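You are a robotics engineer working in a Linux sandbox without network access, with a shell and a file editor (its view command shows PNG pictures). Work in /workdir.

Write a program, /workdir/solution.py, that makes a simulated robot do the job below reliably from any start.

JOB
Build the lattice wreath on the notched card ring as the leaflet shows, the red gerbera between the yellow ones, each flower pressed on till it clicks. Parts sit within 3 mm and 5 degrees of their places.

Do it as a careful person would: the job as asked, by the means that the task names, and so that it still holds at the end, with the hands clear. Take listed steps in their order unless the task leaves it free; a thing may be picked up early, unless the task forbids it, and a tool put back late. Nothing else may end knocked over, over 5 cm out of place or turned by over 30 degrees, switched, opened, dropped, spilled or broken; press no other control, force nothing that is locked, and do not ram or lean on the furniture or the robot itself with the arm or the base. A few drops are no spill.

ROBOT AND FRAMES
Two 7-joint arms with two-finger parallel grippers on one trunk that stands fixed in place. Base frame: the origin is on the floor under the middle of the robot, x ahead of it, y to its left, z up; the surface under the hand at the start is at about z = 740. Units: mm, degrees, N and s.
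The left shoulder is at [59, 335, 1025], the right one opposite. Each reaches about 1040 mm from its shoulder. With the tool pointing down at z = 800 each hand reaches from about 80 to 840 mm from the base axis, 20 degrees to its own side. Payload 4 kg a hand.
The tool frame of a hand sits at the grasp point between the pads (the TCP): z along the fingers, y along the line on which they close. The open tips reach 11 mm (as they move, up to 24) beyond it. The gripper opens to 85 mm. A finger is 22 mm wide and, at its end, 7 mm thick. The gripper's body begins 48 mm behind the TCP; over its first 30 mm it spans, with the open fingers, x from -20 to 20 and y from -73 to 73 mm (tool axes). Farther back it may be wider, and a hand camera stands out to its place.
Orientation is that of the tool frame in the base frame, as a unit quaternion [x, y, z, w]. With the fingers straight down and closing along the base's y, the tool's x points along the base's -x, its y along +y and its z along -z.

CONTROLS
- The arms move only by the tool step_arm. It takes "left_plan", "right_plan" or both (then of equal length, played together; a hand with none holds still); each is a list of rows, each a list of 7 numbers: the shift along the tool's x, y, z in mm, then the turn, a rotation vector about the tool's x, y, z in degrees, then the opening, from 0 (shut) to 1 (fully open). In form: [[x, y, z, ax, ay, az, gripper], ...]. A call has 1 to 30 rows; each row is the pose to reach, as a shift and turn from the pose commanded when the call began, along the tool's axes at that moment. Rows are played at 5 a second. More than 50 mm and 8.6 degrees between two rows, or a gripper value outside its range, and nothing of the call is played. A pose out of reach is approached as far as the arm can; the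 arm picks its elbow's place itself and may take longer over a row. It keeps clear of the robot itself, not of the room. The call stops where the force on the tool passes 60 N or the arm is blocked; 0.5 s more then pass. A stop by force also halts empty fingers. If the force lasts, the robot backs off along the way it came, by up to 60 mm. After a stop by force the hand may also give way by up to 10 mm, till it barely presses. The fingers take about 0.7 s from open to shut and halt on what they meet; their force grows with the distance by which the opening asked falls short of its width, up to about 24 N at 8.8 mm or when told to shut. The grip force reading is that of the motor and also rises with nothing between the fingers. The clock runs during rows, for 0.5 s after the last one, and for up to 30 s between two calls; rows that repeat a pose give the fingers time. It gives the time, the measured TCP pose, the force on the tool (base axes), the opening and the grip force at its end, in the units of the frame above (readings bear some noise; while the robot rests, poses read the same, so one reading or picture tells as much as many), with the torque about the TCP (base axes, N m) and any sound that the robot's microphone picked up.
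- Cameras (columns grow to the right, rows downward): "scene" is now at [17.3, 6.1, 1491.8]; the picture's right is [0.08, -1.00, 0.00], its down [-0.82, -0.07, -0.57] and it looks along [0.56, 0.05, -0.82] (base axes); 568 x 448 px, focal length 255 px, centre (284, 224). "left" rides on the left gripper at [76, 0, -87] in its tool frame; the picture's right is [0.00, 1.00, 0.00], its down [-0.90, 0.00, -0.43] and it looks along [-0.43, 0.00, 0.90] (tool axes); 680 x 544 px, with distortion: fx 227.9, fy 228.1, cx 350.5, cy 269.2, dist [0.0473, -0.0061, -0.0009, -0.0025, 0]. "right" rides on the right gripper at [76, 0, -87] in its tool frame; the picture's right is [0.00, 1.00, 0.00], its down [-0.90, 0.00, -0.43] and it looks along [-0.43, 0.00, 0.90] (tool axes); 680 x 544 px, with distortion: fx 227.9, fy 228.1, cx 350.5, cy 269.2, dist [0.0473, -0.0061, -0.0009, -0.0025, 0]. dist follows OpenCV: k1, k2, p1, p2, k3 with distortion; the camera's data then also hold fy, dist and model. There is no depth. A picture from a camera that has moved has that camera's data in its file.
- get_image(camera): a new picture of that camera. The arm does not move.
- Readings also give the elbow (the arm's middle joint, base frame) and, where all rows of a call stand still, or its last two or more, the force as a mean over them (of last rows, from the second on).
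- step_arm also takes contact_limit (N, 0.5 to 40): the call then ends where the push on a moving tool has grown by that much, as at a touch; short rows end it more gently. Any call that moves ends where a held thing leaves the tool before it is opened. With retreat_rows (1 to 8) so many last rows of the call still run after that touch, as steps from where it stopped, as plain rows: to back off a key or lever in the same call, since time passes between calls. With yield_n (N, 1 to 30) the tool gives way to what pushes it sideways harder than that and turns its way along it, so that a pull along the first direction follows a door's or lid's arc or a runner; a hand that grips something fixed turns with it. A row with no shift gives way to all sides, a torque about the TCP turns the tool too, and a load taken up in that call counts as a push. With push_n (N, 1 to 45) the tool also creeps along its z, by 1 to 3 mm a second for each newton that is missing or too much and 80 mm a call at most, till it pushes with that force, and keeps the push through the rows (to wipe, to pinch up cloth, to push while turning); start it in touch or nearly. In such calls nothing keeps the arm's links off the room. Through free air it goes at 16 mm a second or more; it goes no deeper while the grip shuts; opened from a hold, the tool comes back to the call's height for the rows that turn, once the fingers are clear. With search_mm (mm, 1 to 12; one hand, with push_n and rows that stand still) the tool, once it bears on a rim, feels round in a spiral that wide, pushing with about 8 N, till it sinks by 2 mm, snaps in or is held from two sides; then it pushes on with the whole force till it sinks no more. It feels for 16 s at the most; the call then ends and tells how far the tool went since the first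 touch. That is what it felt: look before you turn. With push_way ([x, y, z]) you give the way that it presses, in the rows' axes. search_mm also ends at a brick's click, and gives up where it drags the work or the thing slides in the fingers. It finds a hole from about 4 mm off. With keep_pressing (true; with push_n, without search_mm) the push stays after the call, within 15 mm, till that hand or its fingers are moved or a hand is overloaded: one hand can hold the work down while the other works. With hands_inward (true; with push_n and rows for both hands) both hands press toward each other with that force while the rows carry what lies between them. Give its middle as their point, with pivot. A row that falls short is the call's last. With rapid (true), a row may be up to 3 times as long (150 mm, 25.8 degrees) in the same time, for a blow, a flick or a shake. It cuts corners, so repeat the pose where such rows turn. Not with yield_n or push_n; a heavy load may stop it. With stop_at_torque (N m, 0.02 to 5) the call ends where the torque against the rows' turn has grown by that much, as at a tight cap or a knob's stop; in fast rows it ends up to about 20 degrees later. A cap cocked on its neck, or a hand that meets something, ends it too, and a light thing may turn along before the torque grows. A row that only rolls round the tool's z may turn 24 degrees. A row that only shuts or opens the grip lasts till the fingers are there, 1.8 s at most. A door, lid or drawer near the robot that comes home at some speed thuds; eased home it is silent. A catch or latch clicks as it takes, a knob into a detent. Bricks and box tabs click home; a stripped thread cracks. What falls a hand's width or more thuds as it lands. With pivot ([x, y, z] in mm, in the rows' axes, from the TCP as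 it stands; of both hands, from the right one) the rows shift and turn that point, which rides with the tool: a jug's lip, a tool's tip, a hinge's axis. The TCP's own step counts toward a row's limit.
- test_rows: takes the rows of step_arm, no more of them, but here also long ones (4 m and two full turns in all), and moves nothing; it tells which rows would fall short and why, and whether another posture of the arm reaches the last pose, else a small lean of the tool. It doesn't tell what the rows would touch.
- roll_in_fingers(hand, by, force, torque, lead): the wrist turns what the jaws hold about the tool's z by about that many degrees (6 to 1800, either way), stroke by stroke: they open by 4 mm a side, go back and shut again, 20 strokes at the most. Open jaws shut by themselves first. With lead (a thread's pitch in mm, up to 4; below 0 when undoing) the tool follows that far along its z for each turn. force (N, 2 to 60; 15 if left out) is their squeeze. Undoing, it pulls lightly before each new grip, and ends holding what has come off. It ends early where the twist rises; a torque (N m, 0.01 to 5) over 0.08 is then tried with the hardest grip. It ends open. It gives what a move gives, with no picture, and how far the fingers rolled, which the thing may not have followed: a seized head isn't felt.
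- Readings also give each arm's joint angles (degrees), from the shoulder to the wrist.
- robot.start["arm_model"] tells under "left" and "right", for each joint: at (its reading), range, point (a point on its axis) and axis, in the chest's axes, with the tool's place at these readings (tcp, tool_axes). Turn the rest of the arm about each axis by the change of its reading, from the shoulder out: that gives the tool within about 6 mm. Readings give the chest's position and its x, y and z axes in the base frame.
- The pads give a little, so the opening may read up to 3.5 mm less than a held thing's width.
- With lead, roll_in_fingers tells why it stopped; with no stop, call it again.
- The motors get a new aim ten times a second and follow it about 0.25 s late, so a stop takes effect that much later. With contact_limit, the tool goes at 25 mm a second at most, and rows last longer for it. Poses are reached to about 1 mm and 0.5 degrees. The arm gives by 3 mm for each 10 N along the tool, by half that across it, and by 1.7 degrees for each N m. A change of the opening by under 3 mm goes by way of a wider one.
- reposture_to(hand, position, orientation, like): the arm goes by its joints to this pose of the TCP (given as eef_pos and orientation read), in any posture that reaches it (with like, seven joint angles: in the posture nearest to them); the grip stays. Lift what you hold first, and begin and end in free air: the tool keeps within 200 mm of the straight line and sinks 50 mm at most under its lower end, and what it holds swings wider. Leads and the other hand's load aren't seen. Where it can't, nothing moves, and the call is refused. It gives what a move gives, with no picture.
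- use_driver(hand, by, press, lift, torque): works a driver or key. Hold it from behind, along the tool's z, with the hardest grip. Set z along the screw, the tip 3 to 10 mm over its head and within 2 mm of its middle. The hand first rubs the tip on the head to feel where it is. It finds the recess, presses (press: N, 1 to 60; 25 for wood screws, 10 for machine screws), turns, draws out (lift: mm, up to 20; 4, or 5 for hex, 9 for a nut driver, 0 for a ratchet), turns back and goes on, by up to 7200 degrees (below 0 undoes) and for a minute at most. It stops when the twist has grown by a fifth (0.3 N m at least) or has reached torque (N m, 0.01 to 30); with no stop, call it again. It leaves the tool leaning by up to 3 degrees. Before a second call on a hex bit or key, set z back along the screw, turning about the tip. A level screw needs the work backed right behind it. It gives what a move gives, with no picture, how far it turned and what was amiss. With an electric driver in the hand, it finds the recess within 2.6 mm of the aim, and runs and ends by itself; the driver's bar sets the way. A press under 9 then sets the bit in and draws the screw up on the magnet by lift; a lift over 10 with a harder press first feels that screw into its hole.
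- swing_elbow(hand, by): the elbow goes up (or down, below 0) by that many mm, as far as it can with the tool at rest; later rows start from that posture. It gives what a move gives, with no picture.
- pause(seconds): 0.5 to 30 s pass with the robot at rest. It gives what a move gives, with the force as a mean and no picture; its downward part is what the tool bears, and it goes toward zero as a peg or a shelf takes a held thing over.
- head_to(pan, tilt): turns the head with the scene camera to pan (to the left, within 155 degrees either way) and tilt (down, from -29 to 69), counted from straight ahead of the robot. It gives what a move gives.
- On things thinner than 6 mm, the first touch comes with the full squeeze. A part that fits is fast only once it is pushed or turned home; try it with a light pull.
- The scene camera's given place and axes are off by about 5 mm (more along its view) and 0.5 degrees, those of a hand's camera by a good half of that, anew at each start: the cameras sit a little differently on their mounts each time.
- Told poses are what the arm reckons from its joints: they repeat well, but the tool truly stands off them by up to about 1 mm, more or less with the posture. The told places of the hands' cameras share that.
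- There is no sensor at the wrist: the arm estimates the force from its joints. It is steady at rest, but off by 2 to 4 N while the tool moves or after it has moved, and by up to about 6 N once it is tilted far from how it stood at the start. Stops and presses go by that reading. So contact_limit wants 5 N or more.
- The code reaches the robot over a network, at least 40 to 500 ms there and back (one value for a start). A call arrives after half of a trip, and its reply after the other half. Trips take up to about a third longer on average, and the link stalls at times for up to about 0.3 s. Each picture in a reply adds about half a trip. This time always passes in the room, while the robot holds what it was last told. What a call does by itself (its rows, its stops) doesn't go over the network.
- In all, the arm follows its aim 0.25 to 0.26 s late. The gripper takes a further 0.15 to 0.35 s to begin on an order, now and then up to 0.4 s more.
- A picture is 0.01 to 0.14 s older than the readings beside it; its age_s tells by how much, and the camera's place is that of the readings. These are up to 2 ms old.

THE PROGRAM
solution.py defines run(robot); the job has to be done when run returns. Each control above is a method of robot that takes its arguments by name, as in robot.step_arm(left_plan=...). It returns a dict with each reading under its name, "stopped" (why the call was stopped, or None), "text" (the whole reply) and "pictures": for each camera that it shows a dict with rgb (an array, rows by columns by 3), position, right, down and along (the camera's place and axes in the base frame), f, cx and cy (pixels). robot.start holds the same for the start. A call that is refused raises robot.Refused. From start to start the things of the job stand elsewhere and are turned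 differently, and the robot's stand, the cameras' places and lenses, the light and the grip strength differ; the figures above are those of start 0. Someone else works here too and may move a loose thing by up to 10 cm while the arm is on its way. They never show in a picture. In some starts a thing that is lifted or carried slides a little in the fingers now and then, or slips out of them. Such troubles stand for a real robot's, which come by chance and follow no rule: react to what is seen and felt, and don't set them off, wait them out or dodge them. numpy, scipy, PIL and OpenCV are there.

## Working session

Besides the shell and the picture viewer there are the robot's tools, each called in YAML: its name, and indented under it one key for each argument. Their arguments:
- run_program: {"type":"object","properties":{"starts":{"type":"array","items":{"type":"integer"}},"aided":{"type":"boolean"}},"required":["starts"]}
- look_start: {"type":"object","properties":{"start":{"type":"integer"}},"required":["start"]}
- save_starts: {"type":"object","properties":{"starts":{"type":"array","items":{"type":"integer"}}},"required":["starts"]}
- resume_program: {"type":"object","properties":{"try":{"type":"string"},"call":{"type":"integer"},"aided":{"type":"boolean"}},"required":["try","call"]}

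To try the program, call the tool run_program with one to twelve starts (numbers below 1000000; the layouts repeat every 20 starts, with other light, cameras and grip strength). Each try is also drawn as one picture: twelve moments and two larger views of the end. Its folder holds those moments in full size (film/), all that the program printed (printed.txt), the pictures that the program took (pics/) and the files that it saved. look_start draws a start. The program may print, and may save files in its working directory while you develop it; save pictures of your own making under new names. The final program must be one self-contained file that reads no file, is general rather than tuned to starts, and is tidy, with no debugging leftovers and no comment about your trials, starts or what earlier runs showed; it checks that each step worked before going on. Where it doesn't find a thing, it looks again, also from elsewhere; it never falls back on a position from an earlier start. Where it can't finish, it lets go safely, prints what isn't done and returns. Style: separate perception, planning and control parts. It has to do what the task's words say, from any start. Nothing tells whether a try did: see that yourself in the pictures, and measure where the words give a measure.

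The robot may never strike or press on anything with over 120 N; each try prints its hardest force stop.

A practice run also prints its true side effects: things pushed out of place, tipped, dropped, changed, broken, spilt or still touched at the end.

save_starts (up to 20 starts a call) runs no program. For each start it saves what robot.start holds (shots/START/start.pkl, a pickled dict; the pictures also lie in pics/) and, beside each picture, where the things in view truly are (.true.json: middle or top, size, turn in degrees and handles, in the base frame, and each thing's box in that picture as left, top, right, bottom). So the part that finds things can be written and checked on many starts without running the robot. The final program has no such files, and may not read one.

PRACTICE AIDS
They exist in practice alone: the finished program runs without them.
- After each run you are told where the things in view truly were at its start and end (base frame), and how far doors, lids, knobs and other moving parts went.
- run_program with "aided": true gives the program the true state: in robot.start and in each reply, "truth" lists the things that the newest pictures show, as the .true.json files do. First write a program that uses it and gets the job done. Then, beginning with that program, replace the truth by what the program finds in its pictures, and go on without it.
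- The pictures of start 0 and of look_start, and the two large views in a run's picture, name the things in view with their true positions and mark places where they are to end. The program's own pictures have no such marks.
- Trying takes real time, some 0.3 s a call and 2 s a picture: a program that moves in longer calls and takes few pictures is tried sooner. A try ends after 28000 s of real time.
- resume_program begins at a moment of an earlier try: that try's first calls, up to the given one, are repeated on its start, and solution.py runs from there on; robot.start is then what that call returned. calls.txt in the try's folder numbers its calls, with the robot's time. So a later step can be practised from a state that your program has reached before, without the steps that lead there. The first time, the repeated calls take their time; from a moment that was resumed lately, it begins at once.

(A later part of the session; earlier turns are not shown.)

```bash
cd /workdir; cat src/f_control.py
```

```text
# ======================================================================================
# Control: one arm with its gripper and camera
# ======================================================================================

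class Setback(Exception):
    """A step didn't work; it is worth another look and another try."""


class Dropped(Setback):
    def __init__(self, place):
        super().__init__("it slipped out of the fingers")
        self.place = place


class RingLost(Setback):
    """The ring isn't where it was."""


class Unfinished(Exception):
    """The job can't go on."""


class Arm:
    READING_NOISE = np.diag([0.45] * 3 + [0.25] * 3) ** 2
    TOUCH_FORCE = 7.0

    def __init__(self, robot, hand):
        self.robot, self.hand, self.reply = robot, hand, robot.start
        self.mount, self.height_error = np.zeros(6), 0.0
        self.opening = FULL_OPENING
        self.held = None            # the part in the fingers, its frame in the tool's axes
        self.grasp = None
        self.heard = ""
        self._restart_aim()

    @property
    def measured(self):
        place = np.array(self.reply[f"{self.hand}_eef_pos"]) - UP * self.height_error
        return Frame(place, Rotation.from_quat(self.reply[f"{self.hand}_orientation"]).as_matrix())

    @property
    def width(self):
        return float(np.clip(self.reply[f"{self.hand}_gripper_width"], 0, FULL_OPENING))

    @property
    def joints(self):
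        return self.reply[f"{self.hand}_joint angles"]

    @property
    def yaw(self):
        return yaw_and_lean(self.aim)[0]

    @property
    def twist_excess(self):
        """By how much the last joint is turned farther than the tool's pose suggests."""
        return 180 - self.joints[6] - twist(self.hand, self.aim)

    @property
    def clicked(self):
        return "snap" in self.heard or "click" in self.heard

    def _restart_aim(self):
        self.aim, self._doubt = self.measured, self.READING_NOISE.copy()

    def _advance_aim(self, pose, settled):
        """Rows count from the commanded pose, which isn't told: a filter keeps track of it."""
        carry = np.eye(6)
        carry[:3, 3:] = np.cross(np.eye(3), np.radians(pose.origin - self.aim.origin)).T
        self._doubt = carry @ self._doubt @ carry.T + 0.01 * self.READING_NOISE
        self.aim = pose
        if not settled:
            return
        error = np.r_[self.measured.origin - pose.origin,
                      turn_vector(self.measured.axes @ pose.axes.T)]
        if np.abs(error).max() < 2.5:
            gain = self._doubt @ np.linalg.inv(self._doubt + self.READING_NOISE)
            self.aim = pose.moved(*np.split(gain @ error, 2))
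            self._doubt = self._doubt - gain @ self._doubt
        else:
            self._restart_aim()

    def _play(self, poses, free=True, **options):
        """Plays poses as rows. Gives why the arm stopped early, or None."""
        while poses:
            turns = [np.linalg.norm(turn_vector(self.aim.axes.T @ p.axes)) for p in poses[:30]]
            count = next((k for k, angle in enumerate(turns) if angle > 165), len(turns))
            batch, poses = poses[:count], poses[count:]
            steps = [self.aim.inverse() @ pose for pose in batch]
            rows = [[*map(float, step.origin), *map(float, turn_vector(step.axes)),
                     self.opening / FULL_OPENING] for step in steps]
            self.reply = self.robot.step_arm(**{f"{self.hand}_plan": rows}, **options)
            self.heard += str(self.reply.get("heard") or "")
            if self.reply["stopped"] or "out of reach" in self.reply["text"]:
                self._restart_aim()
                return self.reply["stopped"] or "out of reach"
            self._advance_aim(batch[-1], free and not poses)
        return None

    def _path(self, waypoints, step):
        def numbers(pose):
            return np.r_[pose.origin, unwound_yaw(self.hand, pose), yaw_and_lean(pose)[1]]

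        poses, a = [], numbers(self.aim)
        a[3] += 360 * SIDE[self.hand] * round(self.twist_excess / 360)
        for b in map(numbers, waypoints):
            if abs(b[3] - a[3]) > 350:
                b[3] = a[3] + wrap(b[3] - a[3])
            count = max(1, np.linalg.norm(b[:3] - a[:3]) / step,
                        (abs(b[3] - a[3]) + np.linalg.norm(b[4:] - a[4:])) / 7.8)
            poses += [tool_pose(v[:3], v[3], v[4:])
                      for v in np.linspace(a, b, int(np.ceil(count)) + 1)[1:]]
            a = b
        return poses

    def move(self, *waypoints, step=45.0):
        """Straight moves through free air."""
        poses = self._path(waypoints, step)
        stopped = self._play(poses + poses[-1:])
        if stopped == "out of reach":
            self.raise_elbow()
            poses = self._path(waypoints[-2:], step)
            stopped = self._play(poses + poses[-1:])
        self.check_hold()
        if stopped:
            raise Setback(stopped)

    def raise_elbow(self):
        """With the elbow at its highest, the wrist has its whole range."""
        self.reply = self.robot.swing_elbow(hand=self.hand, by=150)
        self._doubt = self._doubt + self.READING_NOISE
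        self._advance_aim(self.aim, True)

    def restore_wrist(self):
        """If the wrist has come to be bent backward, goes to rest by a way that undoes it."""
        if self.joints[5] > 0 and abs(self.joints[4]) < 150:
            return
        rest = rest_pose(self.hand)
        self._play(self._path([self.raised(self.aim, SURVEY_HEIGHT)], 35.0))
        self.reply = self.robot.reposture_to(
            hand=self.hand, position=(rest.origin + UP * self.height_error).tolist(),
            orientation=Rotation.from_matrix(rest.axes).as_quat().tolist(),
            like=[*self.joints[:4], 0.0, 80.0, 180 - twist(self.hand, rest)])
        self._restart_aim()
        self.raise_elbow()

    def raised(self, pose, height):
        lifted = pose.moved(UP * max(0, TABLE + height - pose.origin[2]))
        return within_reach(self.hand, lifted, lifted.origin)

    def travel(self, pose, opening=None, height=TRAVEL_HEIGHT):
        """Up, across and down to a pose; an empty hand takes this opening on the way."""
        if opening is not None:
            self.opening = opening
        low = [end for end in (self.aim, pose) if end.origin[2] < TABLE + height - 3]
        self.move(*(self.raised(end, height) for end in low), pose,
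                  step=35.0 if self.held else 45.0)
        if not self.held and abs(wrap(self.twist_excess)) > 25:
            self.raise_elbow()

    def feel(self, pose, force=TOUCH_FORCE):
        """Goes slowly to a pose, or till it meets something. Gives how far short it ended."""
        self._play(self._path([pose], 4.5), free=False, contact_limit=force)
        self.check_hold()
        return float(self.measured.origin[2] - pose.origin[2])

    def set_fingers(self, opening):
        self.opening = opening
        self._play([self.aim], free=False)

    def look(self):
        picture = self.robot.get_image(camera=self.hand)["pictures"][self.hand]
        return View(picture, self.mount, self.height_error, self.width)

    def touch_table(self, place):
        """Feels for the table with shut fingers, and counts heights from there."""
        contact = tool_pose(at_height(place, tip_reach(0)), self.yaw)
        self.travel(contact.moved(UP * 25), opening=0.0)
        self.feel(contact.moved(-UP * 25))
        if not self.reply["stopped"]:
            raise Setback("the table isn't where it should be")
        error = self.measured.origin[2] - contact.origin[2]
        self.height_error += error
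        self.aim = self.aim.moved(-UP * error)

    def grip(self, part, grasp):
        """Comes down on a part, grips it and checks that it is between the fingers."""
        hold = grasp.hold
        self.opening, self.heard = hold.opening, ""
        self.move(self.raised(grasp.pose, grasp.pose.origin[2] - TABLE + 70),
                  grasp.pose.moved(UP * 32), step=35.0)
        growth = tip_reach(hold.width) - tip_reach(hold.opening)    # of the fingers as they close
        if self.feel(grasp.pose) > max(3.5, hold.spare - grasp.raised - growth):
            raise Setback("something is in the way of the fingers")
        if self.reply["stopped"] and growth > 1.5:
            self.move(self.aim.moved(UP * (growth + 1)))
        self.set_fingers(0.0)
        width = self.width
        if abs(width - hold.width) > hold.play or width < 2:
            self.set_fingers(hold.opening)
            raise Setback(f"the fingers closed to {width:.0f} mm, not {hold.width:.0f}")
        self.held, self.grasp = Part(part.kind, held_frame(self.measured, part)), grasp

    def nudge_between(self, pose, width):
        """Comes down open and narrows the fingers to this width, to centre a thing."""
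        self.travel(pose.moved(UP * 25), FULL_OPENING)
        self.feel(pose)
        self.set_fingers(width)
        self.set_fingers(width + 14)
        self.move(drawn_clear(self.aim), step=18.0)

    def lift(self):
        self.move(self.aim.moved(UP * 25), step=12.0)

    def carrying_to(self, frame):
        """The tool's pose that has the held part at this frame."""
        return frame @ self.held.frame.inverse()

    def easiest_seat(self, seats):
        """The index of the seat that is easiest to take the held part to."""
        return easiest(self.hand, map(self.carrying_to, seats), self.aim)

    def check_hold(self):
        if self.held and self.width < 0.5 * self.grasp.hold.width and not self.clicked:
            self.held, self.opening = None, self.grasp.hold.opening
            raise Dropped(self.aim.origin)

    def put_down(self, pose, opening=None):
        self.travel(pose.moved(UP * 30))
        self.feel(pose.moved(UP * 0.5))
        self.release(opening)

    def release(self, opening=None):
        self.held = None
        self.set_fingers(opening or self.grasp.hold.opening)
        self.move(drawn_clear(self.aim), step=18.0)
```

```bash
cd /workdir; cat src/g_job.py
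```

```text
# ======================================================================================
# The job
# ======================================================================================

TRIES = 12
MISREADINGS = (ValueError, IndexError, cv2.error)       # what an odd picture may raise
FINDERS = {"stick": find_sticks, "fern": find_ferns, "flower": find_flowers}


class Job:
    def __init__(self, robot):
        self.robot = robot
        self.arms = {hand: Arm(robot, hand) for hand in SIDE}
        self.ring = self.leaflet = None
        self.filled = []            # the slots that have their stick
        self.plait_on = False
        self.ferns, self.flowers = [], []       # the pegs that have theirs
        self.loose = []             # parts that were seen lying about
        self.tried = []             # those that the present step has gone for
        self.astray = None          # about where a part was lost sight of
        self.failed = []            # tool poses at which the present step got no hold

    # ----- the steps, in the leaflet's order -------------------------------------------

    def build(self):
        self.attempt("the first look", self.look_round)
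        for hand in SIDE:
            self.attempt(f"the set-up of the {hand} hand", self.set_up, hand)
        for slot in SLOTS:
            self.attempt(f"a {slot.kind} stick", self.lay_stick, slot)
        self.attempt("the plait", self.lay_plait)
        for _ in FERN_TURNS:
            self.attempt("a fern", self.add_fern)
        for peg, colour in FLOWER_COLOURS.items():
            self.attempt(f"a {colour} flower", self.add_flower, peg)
        for peg in FERN_TURNS:
            self.attempt("the last look at a fern", self.straighten_fern, peg)

    def attempt(self, what, step, *arguments):
        self.tried, self.failed, self.astray = [], [], None
        ring_lost = False
        for _ in range(TRIES):
            try:
                if ring_lost:
                    self.find_ring_again()
                    ring_lost = False
                return step(*arguments)
            except (Setback, self.robot.Refused, *MISREADINGS) as trouble:
                print(f"Trouble with {what}: {trouble}")
                ring_lost = ring_lost or isinstance(trouble, RingLost)
                if isinstance(trouble, Dropped):
                    self.astray = trouble.place
                self.recover()
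        raise Unfinished(f"{what} failed {TRIES} times")

    @property
    def built(self):
        """The sticks, ferns and flowers that are in their places."""
        return ([Part(slot.kind, self.ring @ slot.frame, STICK_LENGTH[slot.kind])
                 for slot in self.filled]
                + [Part("fern", self.ring @ fern_seat(peg)) for peg in self.ferns]
                + [Part(FLOWER_COLOURS[peg], self.ring @ flower_seat(peg)) for peg in self.flowers])

    @property
    def obstacles(self):
        wreath = [self.ring(ring_tops(self.plait_on))] + [part.outline for part in self.built]
        return Obstacles(self.leaflet, np.vstack(wreath), self.failed)

    def left_to_do(self):
        counts = {"sticks": len(SLOTS) - len(self.filled), "plait": 1 - self.plait_on,
                  "ferns": len(FERN_TURNS) - len(self.ferns),
                  "flowers": len(FLOWER_COLOURS) - len(self.flowers)}
        missing = ", ".join(f"{name} ({count})" for name, count in counts.items() if count)
        return missing or "the last check that each fern points its way"

    # ----- hands -----------------------------------------------------------------------

    def rest(self, hand):
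        arm, pose = self.arms[hand], rest_pose(hand)
        if np.linalg.norm(arm.aim.origin - pose.origin) > 20:
            arm.travel(pose)

    def use(self, hand):
        """This hand's arm, with the other one out of the way."""
        for other in SIDE:
            if other != hand:
                self.rest(other)
        return self.arms[hand]

    def recover(self):
        """Puts what a hand still holds back where it was taken from, and sees to the wrists."""
        for arm in self.arms.values():
            try:
                if arm.held:
                    arm.put_down(arm.grasp.pose)
                arm.restore_wrist()
            except (Setback, self.robot.Refused) as trouble:
                print(f"Trouble getting the {arm.hand} hand ready again: {trouble}")
                self.astray = arm.aim.origin

    def withdraw(self):
        self.recover()
        for hand in SIDE:
            try:
                self.rest(hand)
            except (Setback, self.robot.Refused) as trouble:
                print(f"Trouble taking the {hand} hand away: {trouble}")

    # ----- finding things --------------------------------------------------------------

    def overviews(self, near):
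        """Views from high over the table, beginning at the given place."""
        places = [p for p in SURVEY_PLACES if level_distance(p, near[:2]) > 60]
        places.sort(key=lambda place: level_distance(place, near[:2]))
        for place in [near] + places:
            arm = self.use(nearer_hand(place))
            arm.travel(survey_pose(arm.hand, place), FULL_OPENING)
            view = arm.look()
            if self.ring:
                for finder in FINDERS.values():
                    self.remember(part for part in finder(view) if not self.is_built_in(part, view))
            yield view

    def head_views(self):
        for hand in SIDE:
            self.rest(hand)
        for pan in (10, -20):
            self.robot.head_to(pan=pan, tilt=55)
            yield View(self.robot.get_image(camera="scene")["pictures"]["scene"])

    @staticmethod
    def search(spotter, views):
        """Goes from view to view till the spotter finds its thing."""
        found = next(filter(None, map(spotter, views)), None)
        if not found:
            raise Setback("it is nowhere to be seen")
        return found

    def remember(self, parts):
        """Notes the parts, but keeps an earlier sighting that told more."""
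        def certainty(part):
            return (not part.doubtful) + (part.kind != "stick")

        for part in parts:
            twins = [other for other in self.loose if part.is_at(other)]
            if all(certainty(part) >= certainty(other) for other in twins):
                self.loose = [other for other in self.loose if other not in twins] + [part]

    def is_built_in(self, part, view):
        """Whether a part that seems to lie on the table is one of the wreath's."""
        def as_seen(built):
            shown = built.frame(UP * (PETAL_HEIGHT if built.family == "flower" else 0))
            lowered = seen_at(view, shown, shown[2] - built.place[2] + part.place[2] - TABLE)
            return Part(built.kind, built.frame.moved(lowered - shown), built.length)

        return any(part.is_at(as_seen(built)) for built in self.built)

    def candidates(self, kind):
        """The loose parts of a kind; looks for them if none is known or one went astray."""
        def known(*kinds):
            return [part for part in self.loose if part.kind in kinds
                    and sum(map(part.is_at, self.tried)) < (2 if part.doubtful else 6)]

        def sure(parts):
            return [part for part in parts if not part.doubtful]

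        if self.astray is None and sure(known(kind)):
            return sure(known(kind))
        usual = {"stick": 0, "fern": 2, "flower": 3}[family_of(kind)]
        near = np.array(SURVEY_PLACES[usual] if self.astray is None else self.astray[:2])
        before, astray, self.astray = list(self.loose), self.astray is not None, None
        for _ in self.overviews(near):
            parts = known(kind, family_of(kind))
            strays = [part for part in parts if astray and not any(map(part.is_at, before))
                      and level_distance(part.middle[:2], near) < 110]
            if strays or sure(parts):
                return sure(strays) or strays or sure(parts)
        if not parts:
            self.tried = []
            raise Setback("none is to be seen")
        return parts

    def choose(self, kind, seats):
        """The arm and the part for which the job is easiest; one on the wreath goes first."""
        def cost(choice):
            hand, part = choice
            from_ring = level_distance(part.place, self.ring.origin)
            return (plan_grasp(hand, part, seats, obstacles).cost + 40 * (part.kind != kind)
                    + 0.1 * level_distance(part.place, shoulder(hand))
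                    + 0.3 * from_ring - 400 * (from_ring < RING_OUTER + 15)
                    + 25 * sum(map(part.is_at, self.tried)))

        parts, obstacles = self.candidates(kind), self.obstacles
        hand, part = min(product(SIDE, parts), key=cost)
        return self.use(hand), part

    def inspect(self, arm, guess, seats):
        """Measures a part from close by. Gives it and the two views."""
        yaw = plan_grasp(arm.hand, guess, seats, self.obstacles).hold.yaw
        side, over = inspection_poses(arm.hand, guess, yaw, self.obstacles,
                                      other_side=sum(map(guess.is_at, self.tried)) % 2)
        self.loose = [part for part in self.loose if not part.is_at(guess)]
        self.tried.append(guess)
        self.astray = guess.place
        arm.travel(side, FULL_OPENING if guess.family == "stick" else 60.0)
        aside = arm.look()
        arm.move(over)
        above = arm.look()
        if self.plait_on and level_distance(guess.place, self.ring.origin) < RING_OUTER + 30:
            self.update_ring(above)
        part = self.measure(above, aside, guess)
        if not part or self.is_built_in(part, above):
            raise Setback("it isn't where it was seen")
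        return part, above, aside

    def measure(self, above, aside, guess):
        if guess.family == "stick":
            return measure_stick(above, aside, guess)
        if guess.family == "flower":
            return measure_flower(above, aside, guess)
        free_pegs = np.delete(PEGS, self.ferns, axis=0) + UP * (RING_HEIGHT + PLAIT_HEIGHT)
        return measure_fern(above, aside, guess, self.built, self.ring(free_pegs))

    def grip(self, arm, part, grasp):
        """Grips a part. A grasp that fails is noted, so that another one is tried next."""
        self.failed.append(grasp.pose)
        arm.grip(part, grasp)
        self.failed.pop()

    def watch_ring(self, arm):
        """Takes a picture, and the ring's place from it."""
        view = arm.look()
        if not self.update_ring(view):
            raise RingLost("the ring isn't where it was")
        return view

    def update_ring(self, view):
        fit = locate_ring(view, self.ring, self.filled)
        if fit:
            self.ring = Frame.level(at_height(fit[0](UP * 15), 0), fit[0].yaw)
        return bool(fit)

    def find_ring_again(self):
        if not any(map(self.update_ring, self.overviews(self.ring.origin))):
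            raise RingLost("the ring is nowhere to be seen")
        self.loose = []

    def on_ring(self, seats):
        return [self.ring @ seat for seat in seats]

    # ----- step 1: the ring ------------------------------------------------------------

    def look_round(self):
        """Finds the leaflet, which stands tall enough to be in the hands' way."""
        self.leaflet = next(filter(None, map(spot_leaflet, self.head_views())), None)

    def set_up(self, hand):
        """Finds the ring, feels the table in it, and learns how the hand's camera sits."""
        wide_views = chain(self.head_views(), self.overviews(SURVEY_PLACES[2]))
        guess, self.ring = self.ring or self.search(spot_ring, wide_views), None
        arm = self.use(hand)
        arm.travel(calibration_poses(hand, guess.origin)[0], FULL_OPENING)
        fit = sight_ring(arm.look(), guess)
        if not fit:
            raise Setback("the ring doesn't show from close by")
        arm.touch_table(fit[0].origin)
        views = []
        for pose in calibration_poses(hand, fit[0].origin):
            arm.travel(pose, FULL_OPENING, height=85)
            views.append(arm.look())
        result = calibrate_mount(views, guess)
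        if not result:
            raise Setback("the views of the ring don't agree")
        arm.mount, self.ring = result[0], turn_to_pegs(views, result[1])

    # ----- steps 2 and 3: the lattice --------------------------------------------------

    def fetch_stick(self, kind, seats):
        """Picks up a stick of this kind, first taking off any fern that lies on it."""
        kinds_left = {slot.kind for slot in SLOTS if slot not in self.filled}
        for _ in range(TRIES):
            arm, guess = self.choose(kind, seats)
            stick, above, aside = self.inspect(arm, guess, seats)
            fell_on_ring = segment_distance(self.ring.origin, *stick.ends) < RING_OUTER
            if fell_on_ring or (stick.kind == "stick" and kinds_left == {kind}):
                stick.kind = kind
            covered = covered_points(above, stick)
            ferns = [fern for view in (above, aside) if len(covered) > 2
                     for fern in find_ferns(view)
                     if segment_distance(covered, *fern.ends).min() < 22]
            if stick.kind == kind and not ferns:
                self.grip(arm, stick, plan_grasp(arm.hand, stick, seats, self.obstacles, above))
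                arm.lift()
                return arm
            self.remember([stick])
            if ferns:
                self.set_aside(ferns[0])
            self.astray = None
        raise Setback("none lies free")

    def measure_held_stick(self, arm, seat):
        """Holds the stick back over its seat, so that its end shows against the table."""
        half = STICK_LENGTH[arm.held.kind] / 2
        waiting = arm.carrying_to((self.ring @ seat).moved(UP * 62))
        eye, end = waiting(CAMERA_PLACE), (waiting @ arm.held.frame)([half, 0, 0])
        behind = eye + (end - eye) * (eye[2] - TABLE - LAYER_HEIGHT[0]) / (eye[2] - end[2])
        along = (self.ring @ seat).axes[:, 0]
        arm.travel(waiting.moved(along * (1.5 * NOTCH_PITCH - (behind - self.ring.origin) @ along)),
                   height=90)
        view = self.watch_ring(arm)
        reach = held_stick_end(view, Part(arm.held.kind, view.tool @ arm.held.frame))
        if reach is None:
            raise Setback("its end doesn't show")
        arm.held.frame = arm.held.frame @ Frame.level([reach - half, 0, 0], 0)

    def lay_stick(self, slot):
        seats = spun(slot.frame, (0, 180))
        arm = self.fetch_stick(slot.kind, self.on_ring(seats))
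        seat = seats[arm.easiest_seat(self.on_ring(seats))]
        for _ in range(3):
            self.measure_held_stick(arm, seat)
            seated = arm.carrying_to(self.ring @ seat)
            arm.move(seated.moved(UP * 58), seated.moved(UP * 22), step=30.0)
            if arm.feel(seated.moved(UP * 1.2)) < 4:
                break
        else:
            raise Setback("it doesn't go into its notches")
        self.astray = self.ring.origin
        arm.release()
        sides = [(self.ring @ seat)([15, way * 115, 0]) for way in (-1, 1)]
        eye = min(sides, key=lambda p: level_distance(p, self.ring.origin)
                  + 0.1 * level_distance(p, shoulder(arm.hand)))
        arm.travel(look_pose(arm.hand, eye, 110, arm.yaw), 0.0, height=90)
        if not stick_is_seated(self.watch_ring(arm), self.ring, slot):
            raise Setback("it doesn't lie in its notches")
        self.filled.append(slot)

    # ----- step 4: the plait -----------------------------------------------------------

    def inspect_plait(self, guess):
        """Measures the plait from two places. Gives the arm, the frame and the last view."""
        # The two pegs that stand apart, between which the plait is best held, are on the left.
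        arm = self.use(nearer_hand(guess.origin + [0, 250, 0]))
        views = []
        for shift in (65, -65):
            arm.travel(survey_pose(arm.hand, guess.origin + [shift, 0, 0]), FULL_OPENING)
            views.append(arm.look())
        plait = measure_plait(views, spot_plait(views[-1]) or guess)
        if not plait:
            raise Setback("its eyelets don't show")
        return arm, plait, views[-1]

    def eyelet_sightings(self, arm, plait, reach):
        """The eyelets in a new picture, in the axes of the ring as that picture shows it."""
        view = self.watch_ring(arm)
        to_ring = self.ring.inverse()
        return [(local, to_ring(view.camera.origin), to_ring(point))
                for local, point in find_eyelets(view, plait, reach)], view

    def lower_plait(self, arm):
        """Lines the held plait up over the pegs, as both hands see it, and lays it down."""
        observer = next(other for other in self.arms.values() if other is not arm)

        def tool_at(height):
            return arm.carrying_to(self.ring.moved(UP * height))

        observer.travel(observer_pose(observer.hand, self.ring, tool_at(0)), FULL_OPENING)
        self.watch_ring(observer)
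        arm.travel(tool_at(PEG_HEIGHT + 16), height=100)
        for _ in range(6):
            far, _ = self.eyelet_sightings(observer, arm.aim @ arm.held.frame, 12)
            near, view = self.eyelet_sightings(arm, arm.aim @ arm.held.frame, 12)
            if len(far) < 2:
                raise Setback("its eyelets don't show over the ring")
            tool = self.ring.inverse() @ view.tool
            plait, _ = fit_plait(far + near, tool @ arm.held.frame, tool([0, 0, 18]),
                                 [0.1, 0.1, 0.5, 0.3, 0.3, 0.05])
            arm.held.frame = tool.inverse() @ plait
            if level_distance(plait(PEGS), PEGS).max() < 1.2 and plait.tilt < 1.0:
                break
            arm.move(tool_at(PEG_HEIGHT + 12), tool_at(PEG_HEIGHT + 7), step=5.0)
        if arm.feel(tool_at(RING_HEIGHT + 1.5)) > 4:
            raise Setback("it doesn't go onto the pegs")
        arm.release()

    def lay_plait(self):
        near = SURVEY_PLACES[3] if self.astray is None else self.astray
        guess = self.search(spot_plait, self.overviews(near))
        for _ in range(3):
            self.astray = guess.origin
            arm, plait, view = self.inspect_plait(guess)
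            if level_distance(plait.origin, self.ring.origin) < 20:
                self.update_ring(view)
            if np.linalg.norm(plait(PEGS) - self.ring(PEGS + UP * RING_HEIGHT), axis=1).max() < 6:
                self.plait_on = True
                return
            self.grip(arm, Part("plait", plait),
                      plan_plait_grasp(arm.hand, plait, self.ring, self.obstacles, view))
            arm.lift()
            self.lower_plait(arm)
            guess = self.ring
        raise Setback("it doesn't lie on the ring")

    # ----- steps 5 and 6: ferns and flowers --------------------------------------------

    def fetch_for_peg(self, kind, seats):
        """Picks up a fern or flower. Gives the arm and the index of the seat for it.

        One that lies awkwardly is first stood on a bare spot of the table.
        """
        seats = self.on_ring(seats)
        for _ in range(4):
            arm, guess = self.choose(kind, seats)
            part, above, _ = self.inspect(arm, guess, seats)
            grasp = plan_grasp(arm.hand, part, seats, self.obstacles, above)
            if grasp.hold.makeshift or self.lies_awkwardly(part):
                self.set_aside(part)
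                continue
            self.grip(arm, part, grasp)
            self.locate_held(arm, arm.look(), height_known=True)
            arm.lift()
            return arm, arm.easiest_seat(seats)
        raise Setback("none lies so that it can be taken")

    def lies_awkwardly(self, part):
        """Only on the table does a fern show which way up it is."""
        off_table = part.kind == "fern" and part.middle[2] > TABLE + 1
        on_lattice = level_distance(part.place, self.ring.origin) < RING_INNER
        return (part.doubtful or on_lattice or part.frame.tilt > 15
                or (off_table and len(self.tried) < TRIES))

    @staticmethod
    def locate_held(arm, view, height_known):
        centred = Frame(arm.held.place * [1, 0, 1], arm.held.frame.axes)
        frame = measure_held(view, Part(arm.held.kind, view.tool @ centred), height_known)
        if not frame:
            raise Setback("it doesn't show between the fingers")
        arm.held.frame = view.tool.inverse() @ frame

    def push_onto_peg(self, arm, seat, depth, force):
        """Lowers the held fern or flower over its peg, to this depth under its seat."""
        def tool_at(lift, aside=0.0):
            pose = arm.carrying_to(self.ring @ seat.moved(UP * lift))
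            return pose.moved(pose.axes[:, 0] * aside)

        to_top = PEG_HEIGHT - seat.origin[2]
        arm.travel(tool_at(to_top + 18))
        height_felt = False
        for aside in (0.0, 0.0, 2.5, -2.5):
            self.locate_held(arm, self.watch_ring(arm), height_felt)
            arm.move(tool_at(to_top + 13, aside), tool_at(to_top + 7, aside), step=7.0)
            short = arm.feel(tool_at(-depth, aside), force) - depth
            if arm.clicked or short < 4:
                return
            if abs(short - to_top) < 7:     # it stands on the peg, which tells how low it hangs
                arm.held.frame = arm.held.frame @ Frame.level(UP * (to_top - short), 0)
                height_felt = True
            arm.move(arm.aim.moved(UP * (to_top + 15 - min(short, to_top))), step=8.0)
        raise Setback("it doesn't go onto its peg")

    def set_aside(self, guess):
        """Moves a fern or flower to a bare spot on the table."""
        hand = min(SIDE, key=lambda hand: plan_grasp(hand, guess, [], self.obstacles).cost)
        spots = (free_place(view, hand, guess.place, self.ring)
                 for view in self.overviews(guess.place))
        spot = next((spot for spot in spots if spot is not None), None)
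        if spot is None:
            raise Setback("there is no room to put it down")
        arm = self.use(hand)
        part, above, _ = self.inspect(arm, guess, [])
        self.grip(arm, part, plan_grasp(hand, part, [], self.obstacles, above))
        arm.lift()
        pose = setting_down_pose(hand, arm.held, arm.grasp.hold, spot, self.obstacles)
        placed = Part(part.kind, pose @ arm.held.frame)
        arm.put_down(pose, WIDE_OPENING)
        if placed.frame.tilt < 1:
            self.remember([placed])
        self.astray = None if placed.frame.tilt < 1 else spot

    def add_fern(self):
        pegs = [peg for peg in FERN_TURNS if peg not in self.ferns]
        arm, choice = self.fetch_for_peg("fern", map(fern_seat, pegs))
        self.push_onto_peg(arm, fern_seat(pegs[choice]), -1.0, Arm.TOUCH_FORCE)
        self.astray = arm.aim.origin
        arm.release()
        self.straighten_fern(pegs[choice], arm.hand)
        self.ferns.append(pegs[choice])

    def straighten_fern(self, peg, hand=None):
        """Checks that the leaf points its way. If not, the fingers nudge it onto the plait."""
        arm = self.use(hand or nearer_hand(self.ring(PEGS[peg])))
        for _ in range(3):
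            over = (self.ring @ fern_seat(peg))([45, 0, 0]) - heading(arm.yaw) * 15
            arm.travel(look_pose(arm.hand, over, 110, arm.yaw), FULL_OPENING)
            view = self.watch_ring(arm)
            seat = self.ring @ fern_seat(peg)
            frame, match = fit_leaf([view], seat, False)
            if match < 0.4:
                break
            if abs(wrap(frame.yaw - seat.yaw)) < 2.5:
                return
            arm.nudge_between(leaf_straddle(arm.hand, seat, arm.aim), LEAF_WIDTH)
        raise Setback("it doesn't lie as it should")

    def add_flower(self, peg):
        seats = spun(flower_seat(peg), range(-60, 61, 15))
        arm, choice = self.fetch_for_peg(FLOWER_COLOURS[peg], seats)
        self.push_onto_peg(arm, seats[choice], 6.0, 12.0)
        if not arm.clicked:
            arm.feel(arm.aim.moved(-UP * 8), 15.0)
        if not arm.clicked:
            raise Setback("it didn't click")
        self.flowers.append(peg)
        arm.release()


def run(robot):
    job = Job(robot)
    try:
        job.build()
        print("The wreath is built.")
    except Exception as reason:
        print(f"Stopped: {reason}. Not done: {job.left_to_do()}.")
    finally:
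        job.withdraw()
```

```bash
cd /workdir; cat src/e_plan.py
```

```text
# ======================================================================================
# Planning: tool poses for looking, gripping and placing
# ======================================================================================

STICK_OPENING, FERN_OPENING, PLAIT_OPENING, WIDE_OPENING = 18.0, 28.0, 50.0, 71.0
TRAVEL_HEIGHT = 108.0               # of the TCP: what it holds then clears the flowers
MOST_LEAN = 72.0                    # of the tool from upright, with its camera on top
MOST_GRIP_LEAN = 35.0               # and with its camera underneath
OUT_OF_REACH = 1000.0
SURVEY_HEIGHT = 250.0
SURVEY_PLACES = [(470, -250), (640, -330), (560, 30), (470, 330), (470, -520), (620, 300),
                 (400, 0), (470, 560)]


def tool_pose(place, yaw, lean=np.zeros(3)):
    """The tool pointing down; at yaw zero its camera is on the robot's side."""
    return Frame(np.array(place, float), turn(lean) @ turn(UP * yaw) @ TOOL_DOWN)


def drawn_back(pose, distance):
    return pose.moved(-distance * pose.axes[:, 2])


def drawn_clear(pose):
    """The tool drawn back along its fingers till they are above what they have let go of."""
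    return drawn_back(pose, 35 / max(0.3, -pose.axes[2, 2]))


def yaw_and_lean(pose):
    lean = swing(-UP, pose.axes[:, 2])
    return angle_of(-(turn(-lean) @ pose.axes)[:, 0]), lean


def shoulder(hand):
    return SHOULDER * [1, SIDE[hand], 1]


def stretch(hand, pose):
    """How far the wrist would be from the shoulder."""
    return float(np.linalg.norm(pose([0, 0, -WRIST_TO_TCP]) - shoulder(hand)))


def twist(hand, pose):
    """The last joint's share of the yaw, from one end of its range; 180 is the middle."""
    outward = angle_of(pose.origin - shoulder(hand))
    return SIDE[hand] * (yaw_and_lean(pose)[0] - outward) % 360


def unwound_yaw(hand, pose):
    """The pose's yaw, counted so that turning between two never crosses the joint's stop."""
    return angle_of(pose.origin - shoulder(hand)) + SIDE[hand] * twist(hand, pose)


def wrist_angles(hand, pose):
    """About how far the wrist would be bent and the forearm rolled, with the elbow up."""
    span, reach = pose([0, 0, -WRIST_TO_TCP]) - shoulder(hand), stretch(hand, pose)
    hinge = unit(np.cross(UP, span))
    cosine = np.clip((reach ** 2 + FOREARM ** 2 - UPPER_ARM ** 2) / (2 * reach * FOREARM), -1, 1)
    bend = swing(turn(hinge * np.degrees(np.arccos(cosine))) @ span, pose.axes[:, 2])
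    return np.linalg.norm(bend), np.degrees(np.arccos(hinge @ unit(bend)))


def strain(hand, pose):
    """A cost: near zero for an easy pose, OUT_OF_REACH and more for an impossible one."""
    reach, off_middle = stretch(hand, pose), abs(twist(hand, pose) - 180)
    bend, roll = wrist_angles(hand, pose)
    return (OUT_OF_REACH * (not ARM_FOLDED < reach < ARM_SPAN or off_middle > 165 or bend > 115)
            + 0.3 * max(0, reach - 640, 320 - reach) + 1.5 * max(0, off_middle - 130)
            + 5 * max(0, bend - 100, 35 - bend) + 3 * max(0, roll - 85)
            + 3 * np.linalg.norm(yaw_and_lean(pose)[1]))


def hand_boxes(width, opening):
    """The room that the hand takes while its fingers close from this opening to this width.

    Each box reaches from the wrist to a z of the tool, and lies on both sides of its y:
    (least x, most x, least y, most y, z).
    """
    inner, outer, tip = width / 2, opening / 2, tip_reach(width)
    return [(-11, 11, inner, outer + 8, tip), (-11, 11, inner, outer + 14, tip - 6),
            (-15, 15, inner, outer + 28, tip - 37), (-20, 20, inner, outer + 36, tip - 47),
            (-45, 100, 0, 35, -76)]


def hand_corners(pose, width, opening):
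    return pose([(x, way * y, z) for *xs, _, y, z in hand_boxes(width, opening)
                 for x in xs for way in (-1, 1)])


def ring_tops(plait_on):
    """Points on top of the ring or its plait, and of the pegs."""
    radii = PEG_CIRCLE + np.array([-1, 0, 1]) * (PLAIT_WIDTH / 2 if plait_on else 14)
    rim = heading(np.arange(0, 360, 2.0)) * radii[:, None, None]
    height = RING_HEIGHT + PLAIT_HEIGHT * plait_on
    return np.vstack([*(rim + UP * height), PEGS + UP * PEG_HEIGHT])


@dataclass
class Obstacles:
    """What a hand has to keep clear of."""
    leaflet: Frame                  # or None
    wreath: np.ndarray              # points on top of all that is built
    failed: list                    # tool poses at which the fingers got no hold

    def leaflet_distance(self, points):
        """How far the nearest of these points is from the leaflet and its stand."""
        if self.leaflet is None:
            return np.inf
        x, y, z = np.moveaxis(self.leaflet.inverse()(points), -1, 0)
        c, s, _ = heading(LEAFLET_LEAN)
        outside = [z * s - x * c, np.abs(y) - LEAFLET_WIDTH / 2, z - LEAFLET_HEIGHT]
        return np.max(outside, axis=0).min()

    def crowding(self, pose, opening):
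        """A cost for bringing the fingers, their knuckles or the camera near the leaflet."""
        return 10 * max(0, 11 - self.leaflet_distance(hand_corners(pose, opening, opening)))

    def wrist_room(self, pose):
        wrist = pose([0, 0, -WRIST_TO_TCP])
        return min(self.leaflet_distance(wrist), np.linalg.norm(self.wreath - wrist, axis=1).min())

    def overlap(self, pose, width, opening):
        """How far the hand would have to draw back to be clear of the wreath."""
        x, y, z = pose.inverse()(self.wreath).T
        margin = 1.5
        return max((reach + margin - z)[(x0 - margin < x) & (x < x1 + margin) & (y0 < np.abs(y))
                                        & (np.abs(y) < y1 + margin)].max(initial=0)
                   for x0, x1, y0, y1, reach in hand_boxes(width, opening))

    def failures_at(self, pose):
        """About how often a grasp like this one has failed."""
        def likeness(other):
            turned = np.linalg.norm(turn_vector(pose.axes.T @ other.axes))
            apart = np.hypot(level_distance(pose.origin, other.origin) / 8, wrap(turned, 180) / 20)
            return np.exp(-apart ** 2) * (1.0 if turned < 90 else 0.5)

        return sum(map(likeness, self.failed))


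def within_reach(hand, pose, pivot, axis=None):
    """The pose, leant about the pivot by as little as brings it within the arm's reach."""
    if axis is None:
        axis = unit(np.cross(UP, pose.origin - shoulder(hand)))
    leans = np.outer(sorted(np.arange(-30.0, 31), key=abs), axis)
    wrists = Rotation.from_rotvec(leans, degrees=True).apply(pose([0, 0, -WRIST_TO_TCP]) - pivot)
    reached = np.linalg.norm(wrists + pivot + UP * 30 - shoulder(hand), axis=1) < ARM_SPAN - 4
    return pose.turned_about(pivot, leans[reached.argmax()])


def look_pose(hand, eye, height, yaw):
    """The tool at this height with its camera over the point eye, or as near as it gets."""
    pose = tool_pose(at_height(eye + heading(yaw) * CAMERA_PLACE[0], height), yaw)
    while stretch(hand, pose) < ARM_FOLDED + 5:
        pose = pose.moved([5, 0, 0])
    return within_reach(hand, pose, pose.origin)


def survey_pose(hand, place):
    yaw = 90.0 * SIDE[hand]
    return look_pose(hand, at_height(place, 0) - heading(yaw) * 40, SURVEY_HEIGHT, yaw)


def rest_pose(hand):
    return tool_pose(at_height([380, 500 * SIDE[hand]], SURVEY_HEIGHT), 90.0 * SIDE[hand])


def nearer_hand(place):
    return "left" if place[1] > 0 else "right"


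def calibration_poses(hand, middle):
    """Views of the ring from all round, near and far."""
    outward = angle_of(middle - shoulder(hand))
    poses = []
    for turned, height, ahead in ((45, 150, 30), (110, 85, -25), (170, 170, 35),
                                  (230, 85, -25), (295, 130, 20)):
        yaw = outward + SIDE[hand] * turned
        poses.append(tool_pose(at_height(middle + heading(yaw) * ahead, height), yaw))
    return poses


def inspection_poses(hand, part, yaw, obstacles, other_side):
    """Two poses from which to measure a part: to its side, and over it."""
    def cost(pose):
        sight_lines = np.linspace(pose(CAMERA_PLACE), part.ends, 20)[:-1]
        return (strain(hand, pose) + obstacles.crowding(pose, FULL_OPENING) + 0.2 * pose.origin[0]
                + 200 * (obstacles.leaflet_distance(sight_lines) < 0))

    height, back = (185.0, 60) if part.family == "stick" else (97.0, 38)
    eye = part.place - heading(yaw) * back
    best, other = sorted((look_pose(hand, eye + heading(yaw + way) * (40 + height / 2), height, yaw)
                          for way in (-90, 90)), key=cost)
    return (other if other_side and cost(other) < cost(best) + 100 else best,
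            look_pose(hand, eye, height, yaw))


@dataclass
class Hold:
    """A way to hold a part."""
    tips: np.ndarray                # the point between the ends of the fingers
    yaw: float
    up: np.ndarray                  # from there toward the wrist
    width: float                    # once the fingers hold the part
    opening: float                  # on the way in
    play: float = 3.5               # by how much the width may be off
    spare: float = 0.0              # by how much higher the fingers would still hold it
    cost: float = 0.0
    makeshift: bool = False         # good only for putting the part down elsewhere


@dataclass
class Grasp:
    hold: Hold
    pose: Frame
    cost: float
    raised: float = 0.0             # by how much the tool stays above the hold, to clear the wreath


def stick_holds(stick):
    """Off the middle, so that one end shows under the hand's camera, and best so that the
    fingers will come down between the sticks of the first layer."""
    costs = ({56: 0, 44: 25, 68: 30, 36: 40} if stick.kind == "long"
             else {20: 0, 32: 25, 44: 30, 54: 20})
    return [Hold(stick.frame([way * offset, 0, 0]) - UP * 5.5,
                 angle_of(-way * stick.frame.axes[:, 0]), UP, 2 * STICK_RADIUS, STICK_OPENING,
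                 spare=3.0, cost=cost)
            for way in (1, -1) for offset, cost in costs.items()]


def leant_up(yaw, lean):
    """Toward the wrist of a hand that leans by this angle to its camera's side."""
    return turn(-lean * heading(yaw + 90)) @ UP


def collar_holds(fern):
    """Best with the leaf under the hand's camera. Where the fern is hemmed in, the fingers
    may stand off the middle, open less, or come down over the leaf."""
    holds = []
    for way, shift, tighter in product(range(0, 360, 30), (0, -5, 5), (0, 6)):
        over_leaf, yaw = way % 180 != 0, fern.frame.yaw + way
        tips = fern.frame(UP * COLLAR_HEIGHT / 2) + heading(yaw) * shift
        holds.append(Hold(tips if over_leaf else tips - UP * 3, yaw, UP, 2 * COLLAR_RADIUS,
                          FERN_OPENING - tighter, play=7.5 if fern.doubtful else 3.5,
                          spare=1.0 if over_leaf else 3.5,
                          cost={180: 0, 0: 60}.get(way, 110) + 8 * abs(shift) + 6 * tighter,
                          makeshift=over_leaf))
    return holds


def leaf_holds(fern):
    """Across the leaf, for a fern whose collar can't be got at."""
    holds, roll = [], abs(fern.frame.axes[2, 1])
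    for station, way in product((45, 32, 62), (180, 0)):
        half_width = np.interp(station, LEAF_STATIONS, LEAF_HALF_WIDTHS) + 1
        width = 2 * half_width * np.sqrt(1 - roll ** 2)
        holds.append(Hold(fern.frame([station, 0, 2]) - UP * (7 + half_width * roll),
                          fern.frame.yaw + way, UP, width, width + 14, play=7.0, spare=4.0,
                          cost=220 + 2 * abs(station - 45), makeshift=True))
    return holds


def fern_holds(fern):
    """For one that is upside down the hand leans over the leaf, to have more room to turn."""
    holds = collar_holds(fern) + leaf_holds(fern)
    if fern.frame.tilt < 90:
        return holds
    yaw = fern.frame.yaw + 180
    leaning = Hold(fern.frame([-8, 0, COLLAR_HEIGHT - 2]), yaw, leant_up(yaw, MOST_GRIP_LEAN),
                   2 * COLLAR_RADIUS, FERN_OPENING, spare=1.0, makeshift=True)
    return [leaning] + [replace(hold, cost=hold.cost + 300) for hold in holds]


def flower_holds(flower):
    """By the rim. A tipped flower is taken across its level diameter, facing the hand's
    camera; if it is tipped far, the hand leans that way too, to have more room to turn."""
    normal, radius = flower.frame.axes[:, 2], FLOWER_RADIUS[flower.kind]
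    lean = np.clip(flower.frame.tilt - 50, 0, MOST_GRIP_LEAN)
    holds = []
    for yaw, shift, tighter in product(np.arange(0, 360, 15.0), (0, -6, 6), (0, 7)):
        roll, away, up = abs(normal @ heading(yaw + 90)), normal @ heading(yaw), leant_up(yaw, lean)
        tips = flower.frame(UP * PETAL_HEIGHT) + heading(yaw) * shift - up * (14 + roll * radius)
        if roll < 0.45 and away < (0.6 if lean == 0 else 0.05):
            holds.append(Hold(tips, yaw, up, 2 * radius, 2 * radius + 16 - tighter, spare=13.0,
                              cost=150 * roll + 10 * abs(shift) + 6 * tighter,
                              makeshift=flower.frame.tilt > 1))
    return holds


HOLDS = {"stick": stick_holds, "fern": fern_holds, "flower": flower_holds}


def finger_clutter(view, pose, hold):
    """How much of the room for the open fingers and their knuckles isn't over bare table."""
    def share(across, depth):
        points = [[[x, y, depth] for x in range(-14, 15, 2)] for y in (*across, *-across)]
        bare, clear = view.sample(pose(points), view.bare, view.clear)
        return float((clear - bare).mean())

    tip = tip_reach(hold.width)
    return (share(np.arange(hold.width / 2 + 3, hold.opening / 2 + 11), tip - 4)
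            + 0.3 * share(hold.opening / 2 + np.arange(15.0, 40, 3), tip - 45))


def grasp_for(hand, hold, view, lean=0.0, may_roll=True):
    """The tool's pose for a hold. It leans toward the robot by the given angle, and further
    if its reach needs it. The view, if any, shows what is in the way of the fingers."""
    first = tool_pose(hold.tips + hold.up * tip_reach(hold.width), hold.yaw, swing(UP, hold.up))
    first = first.turned_about(hold.tips, [0, -lean, 0])
    poses = [within_reach(hand, first, hold.tips, first.axes[:, 1])]
    if may_roll:
        poses.append(within_reach(hand, first, hold.tips))
    costs = [strain(hand, pose) + 300 * abs(pose.axes[:, 1] @ hold.up) for pose in poses]
    pose = poses[int(np.argmin(costs))]
    pitch, roll, steepness = np.abs(pose.axes[2])
    dip = 9 * pitch + (hold.width / 2 + 7) * roll
    rise = max(0, TABLE + 0.3 + dip - hold.tips[2]) / steepness
    pose = drawn_back(pose, rise)
    clutter = finger_clutter(view, pose, hold) if view else 0
    return Grasp(hold, pose, hold.cost + min(costs) + 200 * clutter
                 + 40 * max(0, rise - hold.spare - 4) + 0.02 * abs(twist(hand, pose) - 100))


def plan_grasp(hand, part, seats, obstacles, view=None):
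    """The easiest grasp for taking a stick, fern or flower to one of these seats, if any."""
    best = None
    for hold in sorted(HOLDS[part.family](part), key=lambda hold: hold.cost):
        if best and best.cost < hold.cost:
            break
        for lean in (0, 8, 16):
            grasp = grasp_for(hand, hold, view, lean)
            overlap = obstacles.overlap(grasp.pose, hold.width, hold.opening)
            grasp.raised = min(overlap, hold.spare)
            grasp.pose = drawn_back(grasp.pose, grasp.raised)
            crowding = obstacles.crowding(grasp.pose, hold.opening)
            grasp.cost += (crowding + 5 * overlap + 300 * (overlap > hold.spare + 1.5)
                           + 150 * obstacles.failures_at(grasp.pose))
            if seats and not hold.makeshift:
                to_tool = held_frame(grasp.pose, part).inverse()
                grasp.cost += 0.5 * min(strain(hand, seat @ to_tool) for seat in seats)
            if view:
                grasp.cost += 0.05 * abs(wrap(hold.yaw - yaw_and_lean(view.tool)[0]))
            best = grasp if not best or grasp.cost < best.cost else best
            if not crowding:
                break
    return best


def plan_plait_grasp(hand, plait, ring, obstacles, view):
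    """A grasp across the plait's rim, on the side of the ring that faces this arm."""
    grasps = []
    for angle, way in product(np.arange(0, 360, 7.5), (-90, 90)):
        if np.abs(wrap(angle - np.array(PEG_ANGLES))).min() < 12:
            continue
        hold = Hold(plait(heading(angle) * PEG_CIRCLE + UP * 2), plait.yaw + angle + way,
                    plait.axes[:, 2], PLAIT_WIDTH, PLAIT_OPENING)
        grasp = grasp_for(hand, hold, view, may_roll=False)
        grasp.cost += (strain(hand, ring @ plait.inverse() @ grasp.pose)
                       + 0.3 * abs(wrap(ring.yaw + angle - 135 * SIDE[hand]))
                       + obstacles.crowding(grasp.pose, hold.opening)
                       + 10 * obstacles.overlap(grasp.pose, hold.width, hold.opening)
                       + 150 * obstacles.failures_at(grasp.pose))
        grasps.append(grasp)
    return min(grasps, key=lambda grasp: grasp.cost)


def observer_pose(hand, ring, holder):
    """Where the free hand watches the eyelets that are far from the holding hand."""
    pegs = ring(PEGS)
    far = pegs[level_distance(pegs, holder.origin) > 150].mean(axis=0) - ring.origin
    return look_pose(hand, ring.origin + unit(far) * 75, 135, angle_of(far))


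def held_frame(tool, part):
    """A part's frame in the tool. The pads centre it, and a stick they also square up."""
    held = tool.inverse() @ part.frame
    if part.kind == "plait":
        return held
    if part.family == "stick":
        along = held.axes[:, 0] * np.sign(held.axes[0, 0])
        pitch = np.degrees(np.arctan2(-along[2], along[0]))
        return Frame(held.origin * [1, 0, 1], turn([0, pitch, 0]) @ turn([180, 0, 0]))
    if part.family == "flower":
        held.axes = turn(swing(-UP, held.axes[:, 2])) @ turn([180, 0, 0])
    gripped = held(UP * (PETAL_HEIGHT if part.family == "flower" else COLLAR_HEIGHT / 2))
    return held.moved([0, -gripped[1], 0])


def spun(frame, angles):
    return [frame @ Frame.level([0, 0, 0], angle) for angle in angles]


def easiest(hand, poses, tool_now):
    """The index of the pose that is easiest for the arm to go to."""
    return int(np.argmin([strain(hand, pose) + 0.05 * abs(twist(hand, pose) - twist(hand, tool_now))
                          for pose in poses]))


def leaf_straddle(hand, seat, tool_now):
    """The tool astride the plait, where a fern's leaf should lie on it."""
    place = seat([LEAF_MIDDLE[0], 0, tip_reach(FULL_OPENING) - 1])
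    poses = [tool_pose(place, seat.yaw + way) for way in (0, 180)]
    return poses[easiest(hand, poses, tool_now)]


def setting_down_pose(hand, held, hold, spot, obstacles):
    """The tool's pose that stands the held part on this spot: as upright as the hand gets
    it, unless that isn't enough for it to fall the right way up."""
    def posed(yaw):
        tool = tool_pose(spot, yaw)
        part = tool @ held.frame
        if part.tilt < MOST_LEAN + 85:
            tool = tool.moved(0, unit(swing(part.axes[:, 2], UP)) * min(part.tilt, MOST_LEAN))
            part = tool @ held.frame
        middle = Part(held.kind, Frame.level(part.origin, part.yaw)).middle
        corners = hand_corners(tool, hold.width, WIDE_OPENING)[:, 2]
        lowest = min(*Part(held.kind, part).outline[:, 2], *corners, *(corners[-4:] - 10))
        return tool.moved(spot - [middle[0], middle[1], lowest - 1])

    def cost(pose):
        # A fern is easiest to take again if it lies across the table.
        askew = abs(heading((pose @ held.frame).yaw)[0]) if held.kind == "fern" else 0
        return (strain(hand, pose) + strain(hand, drawn_clear(pose).moved(UP * 50)) + 30 * askew
                - 60 * pose.axes[0, 2] + 5 * max(0, 110 - obstacles.wrist_room(pose))
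                + obstacles.crowding(pose, WIDE_OPENING)
                + 20 * obstacles.overlap(pose, hold.width, WIDE_OPENING))

    return min(map(posed, np.arange(0, 360, 15.0)), key=cost)


def free_place(view, hand, near, ring):
    """A bare spot on the table that this hand reaches with ease, or None."""
    grid = view.footprint(0, 0.25)
    bare = ndimage.median_filter(view.sample(grid.points, view.bare), 2) > 0.5
    room = ndimage.distance_transform_edt(np.pad(bare, 1))[1:-1, 1:-1] / grid.scale
    good = ((room > 72) & (level_distance(grid.points, ring.origin) > RING_OUTER)
            & (np.abs(grid.points[..., 1]) < 580)
            & (np.abs(level_distance(grid.points, shoulder(hand)) - 480) < 170))
    spots = grid.points[good]
    if not len(spots):
        return None
    worth = (np.minimum(room[good], 105) - 0.15 * level_distance(spots, near)
             - 0.3 * np.maximum(level_distance(spots, shoulder(hand)) - 520, 0))
    return spots[worth.argmax()]
```

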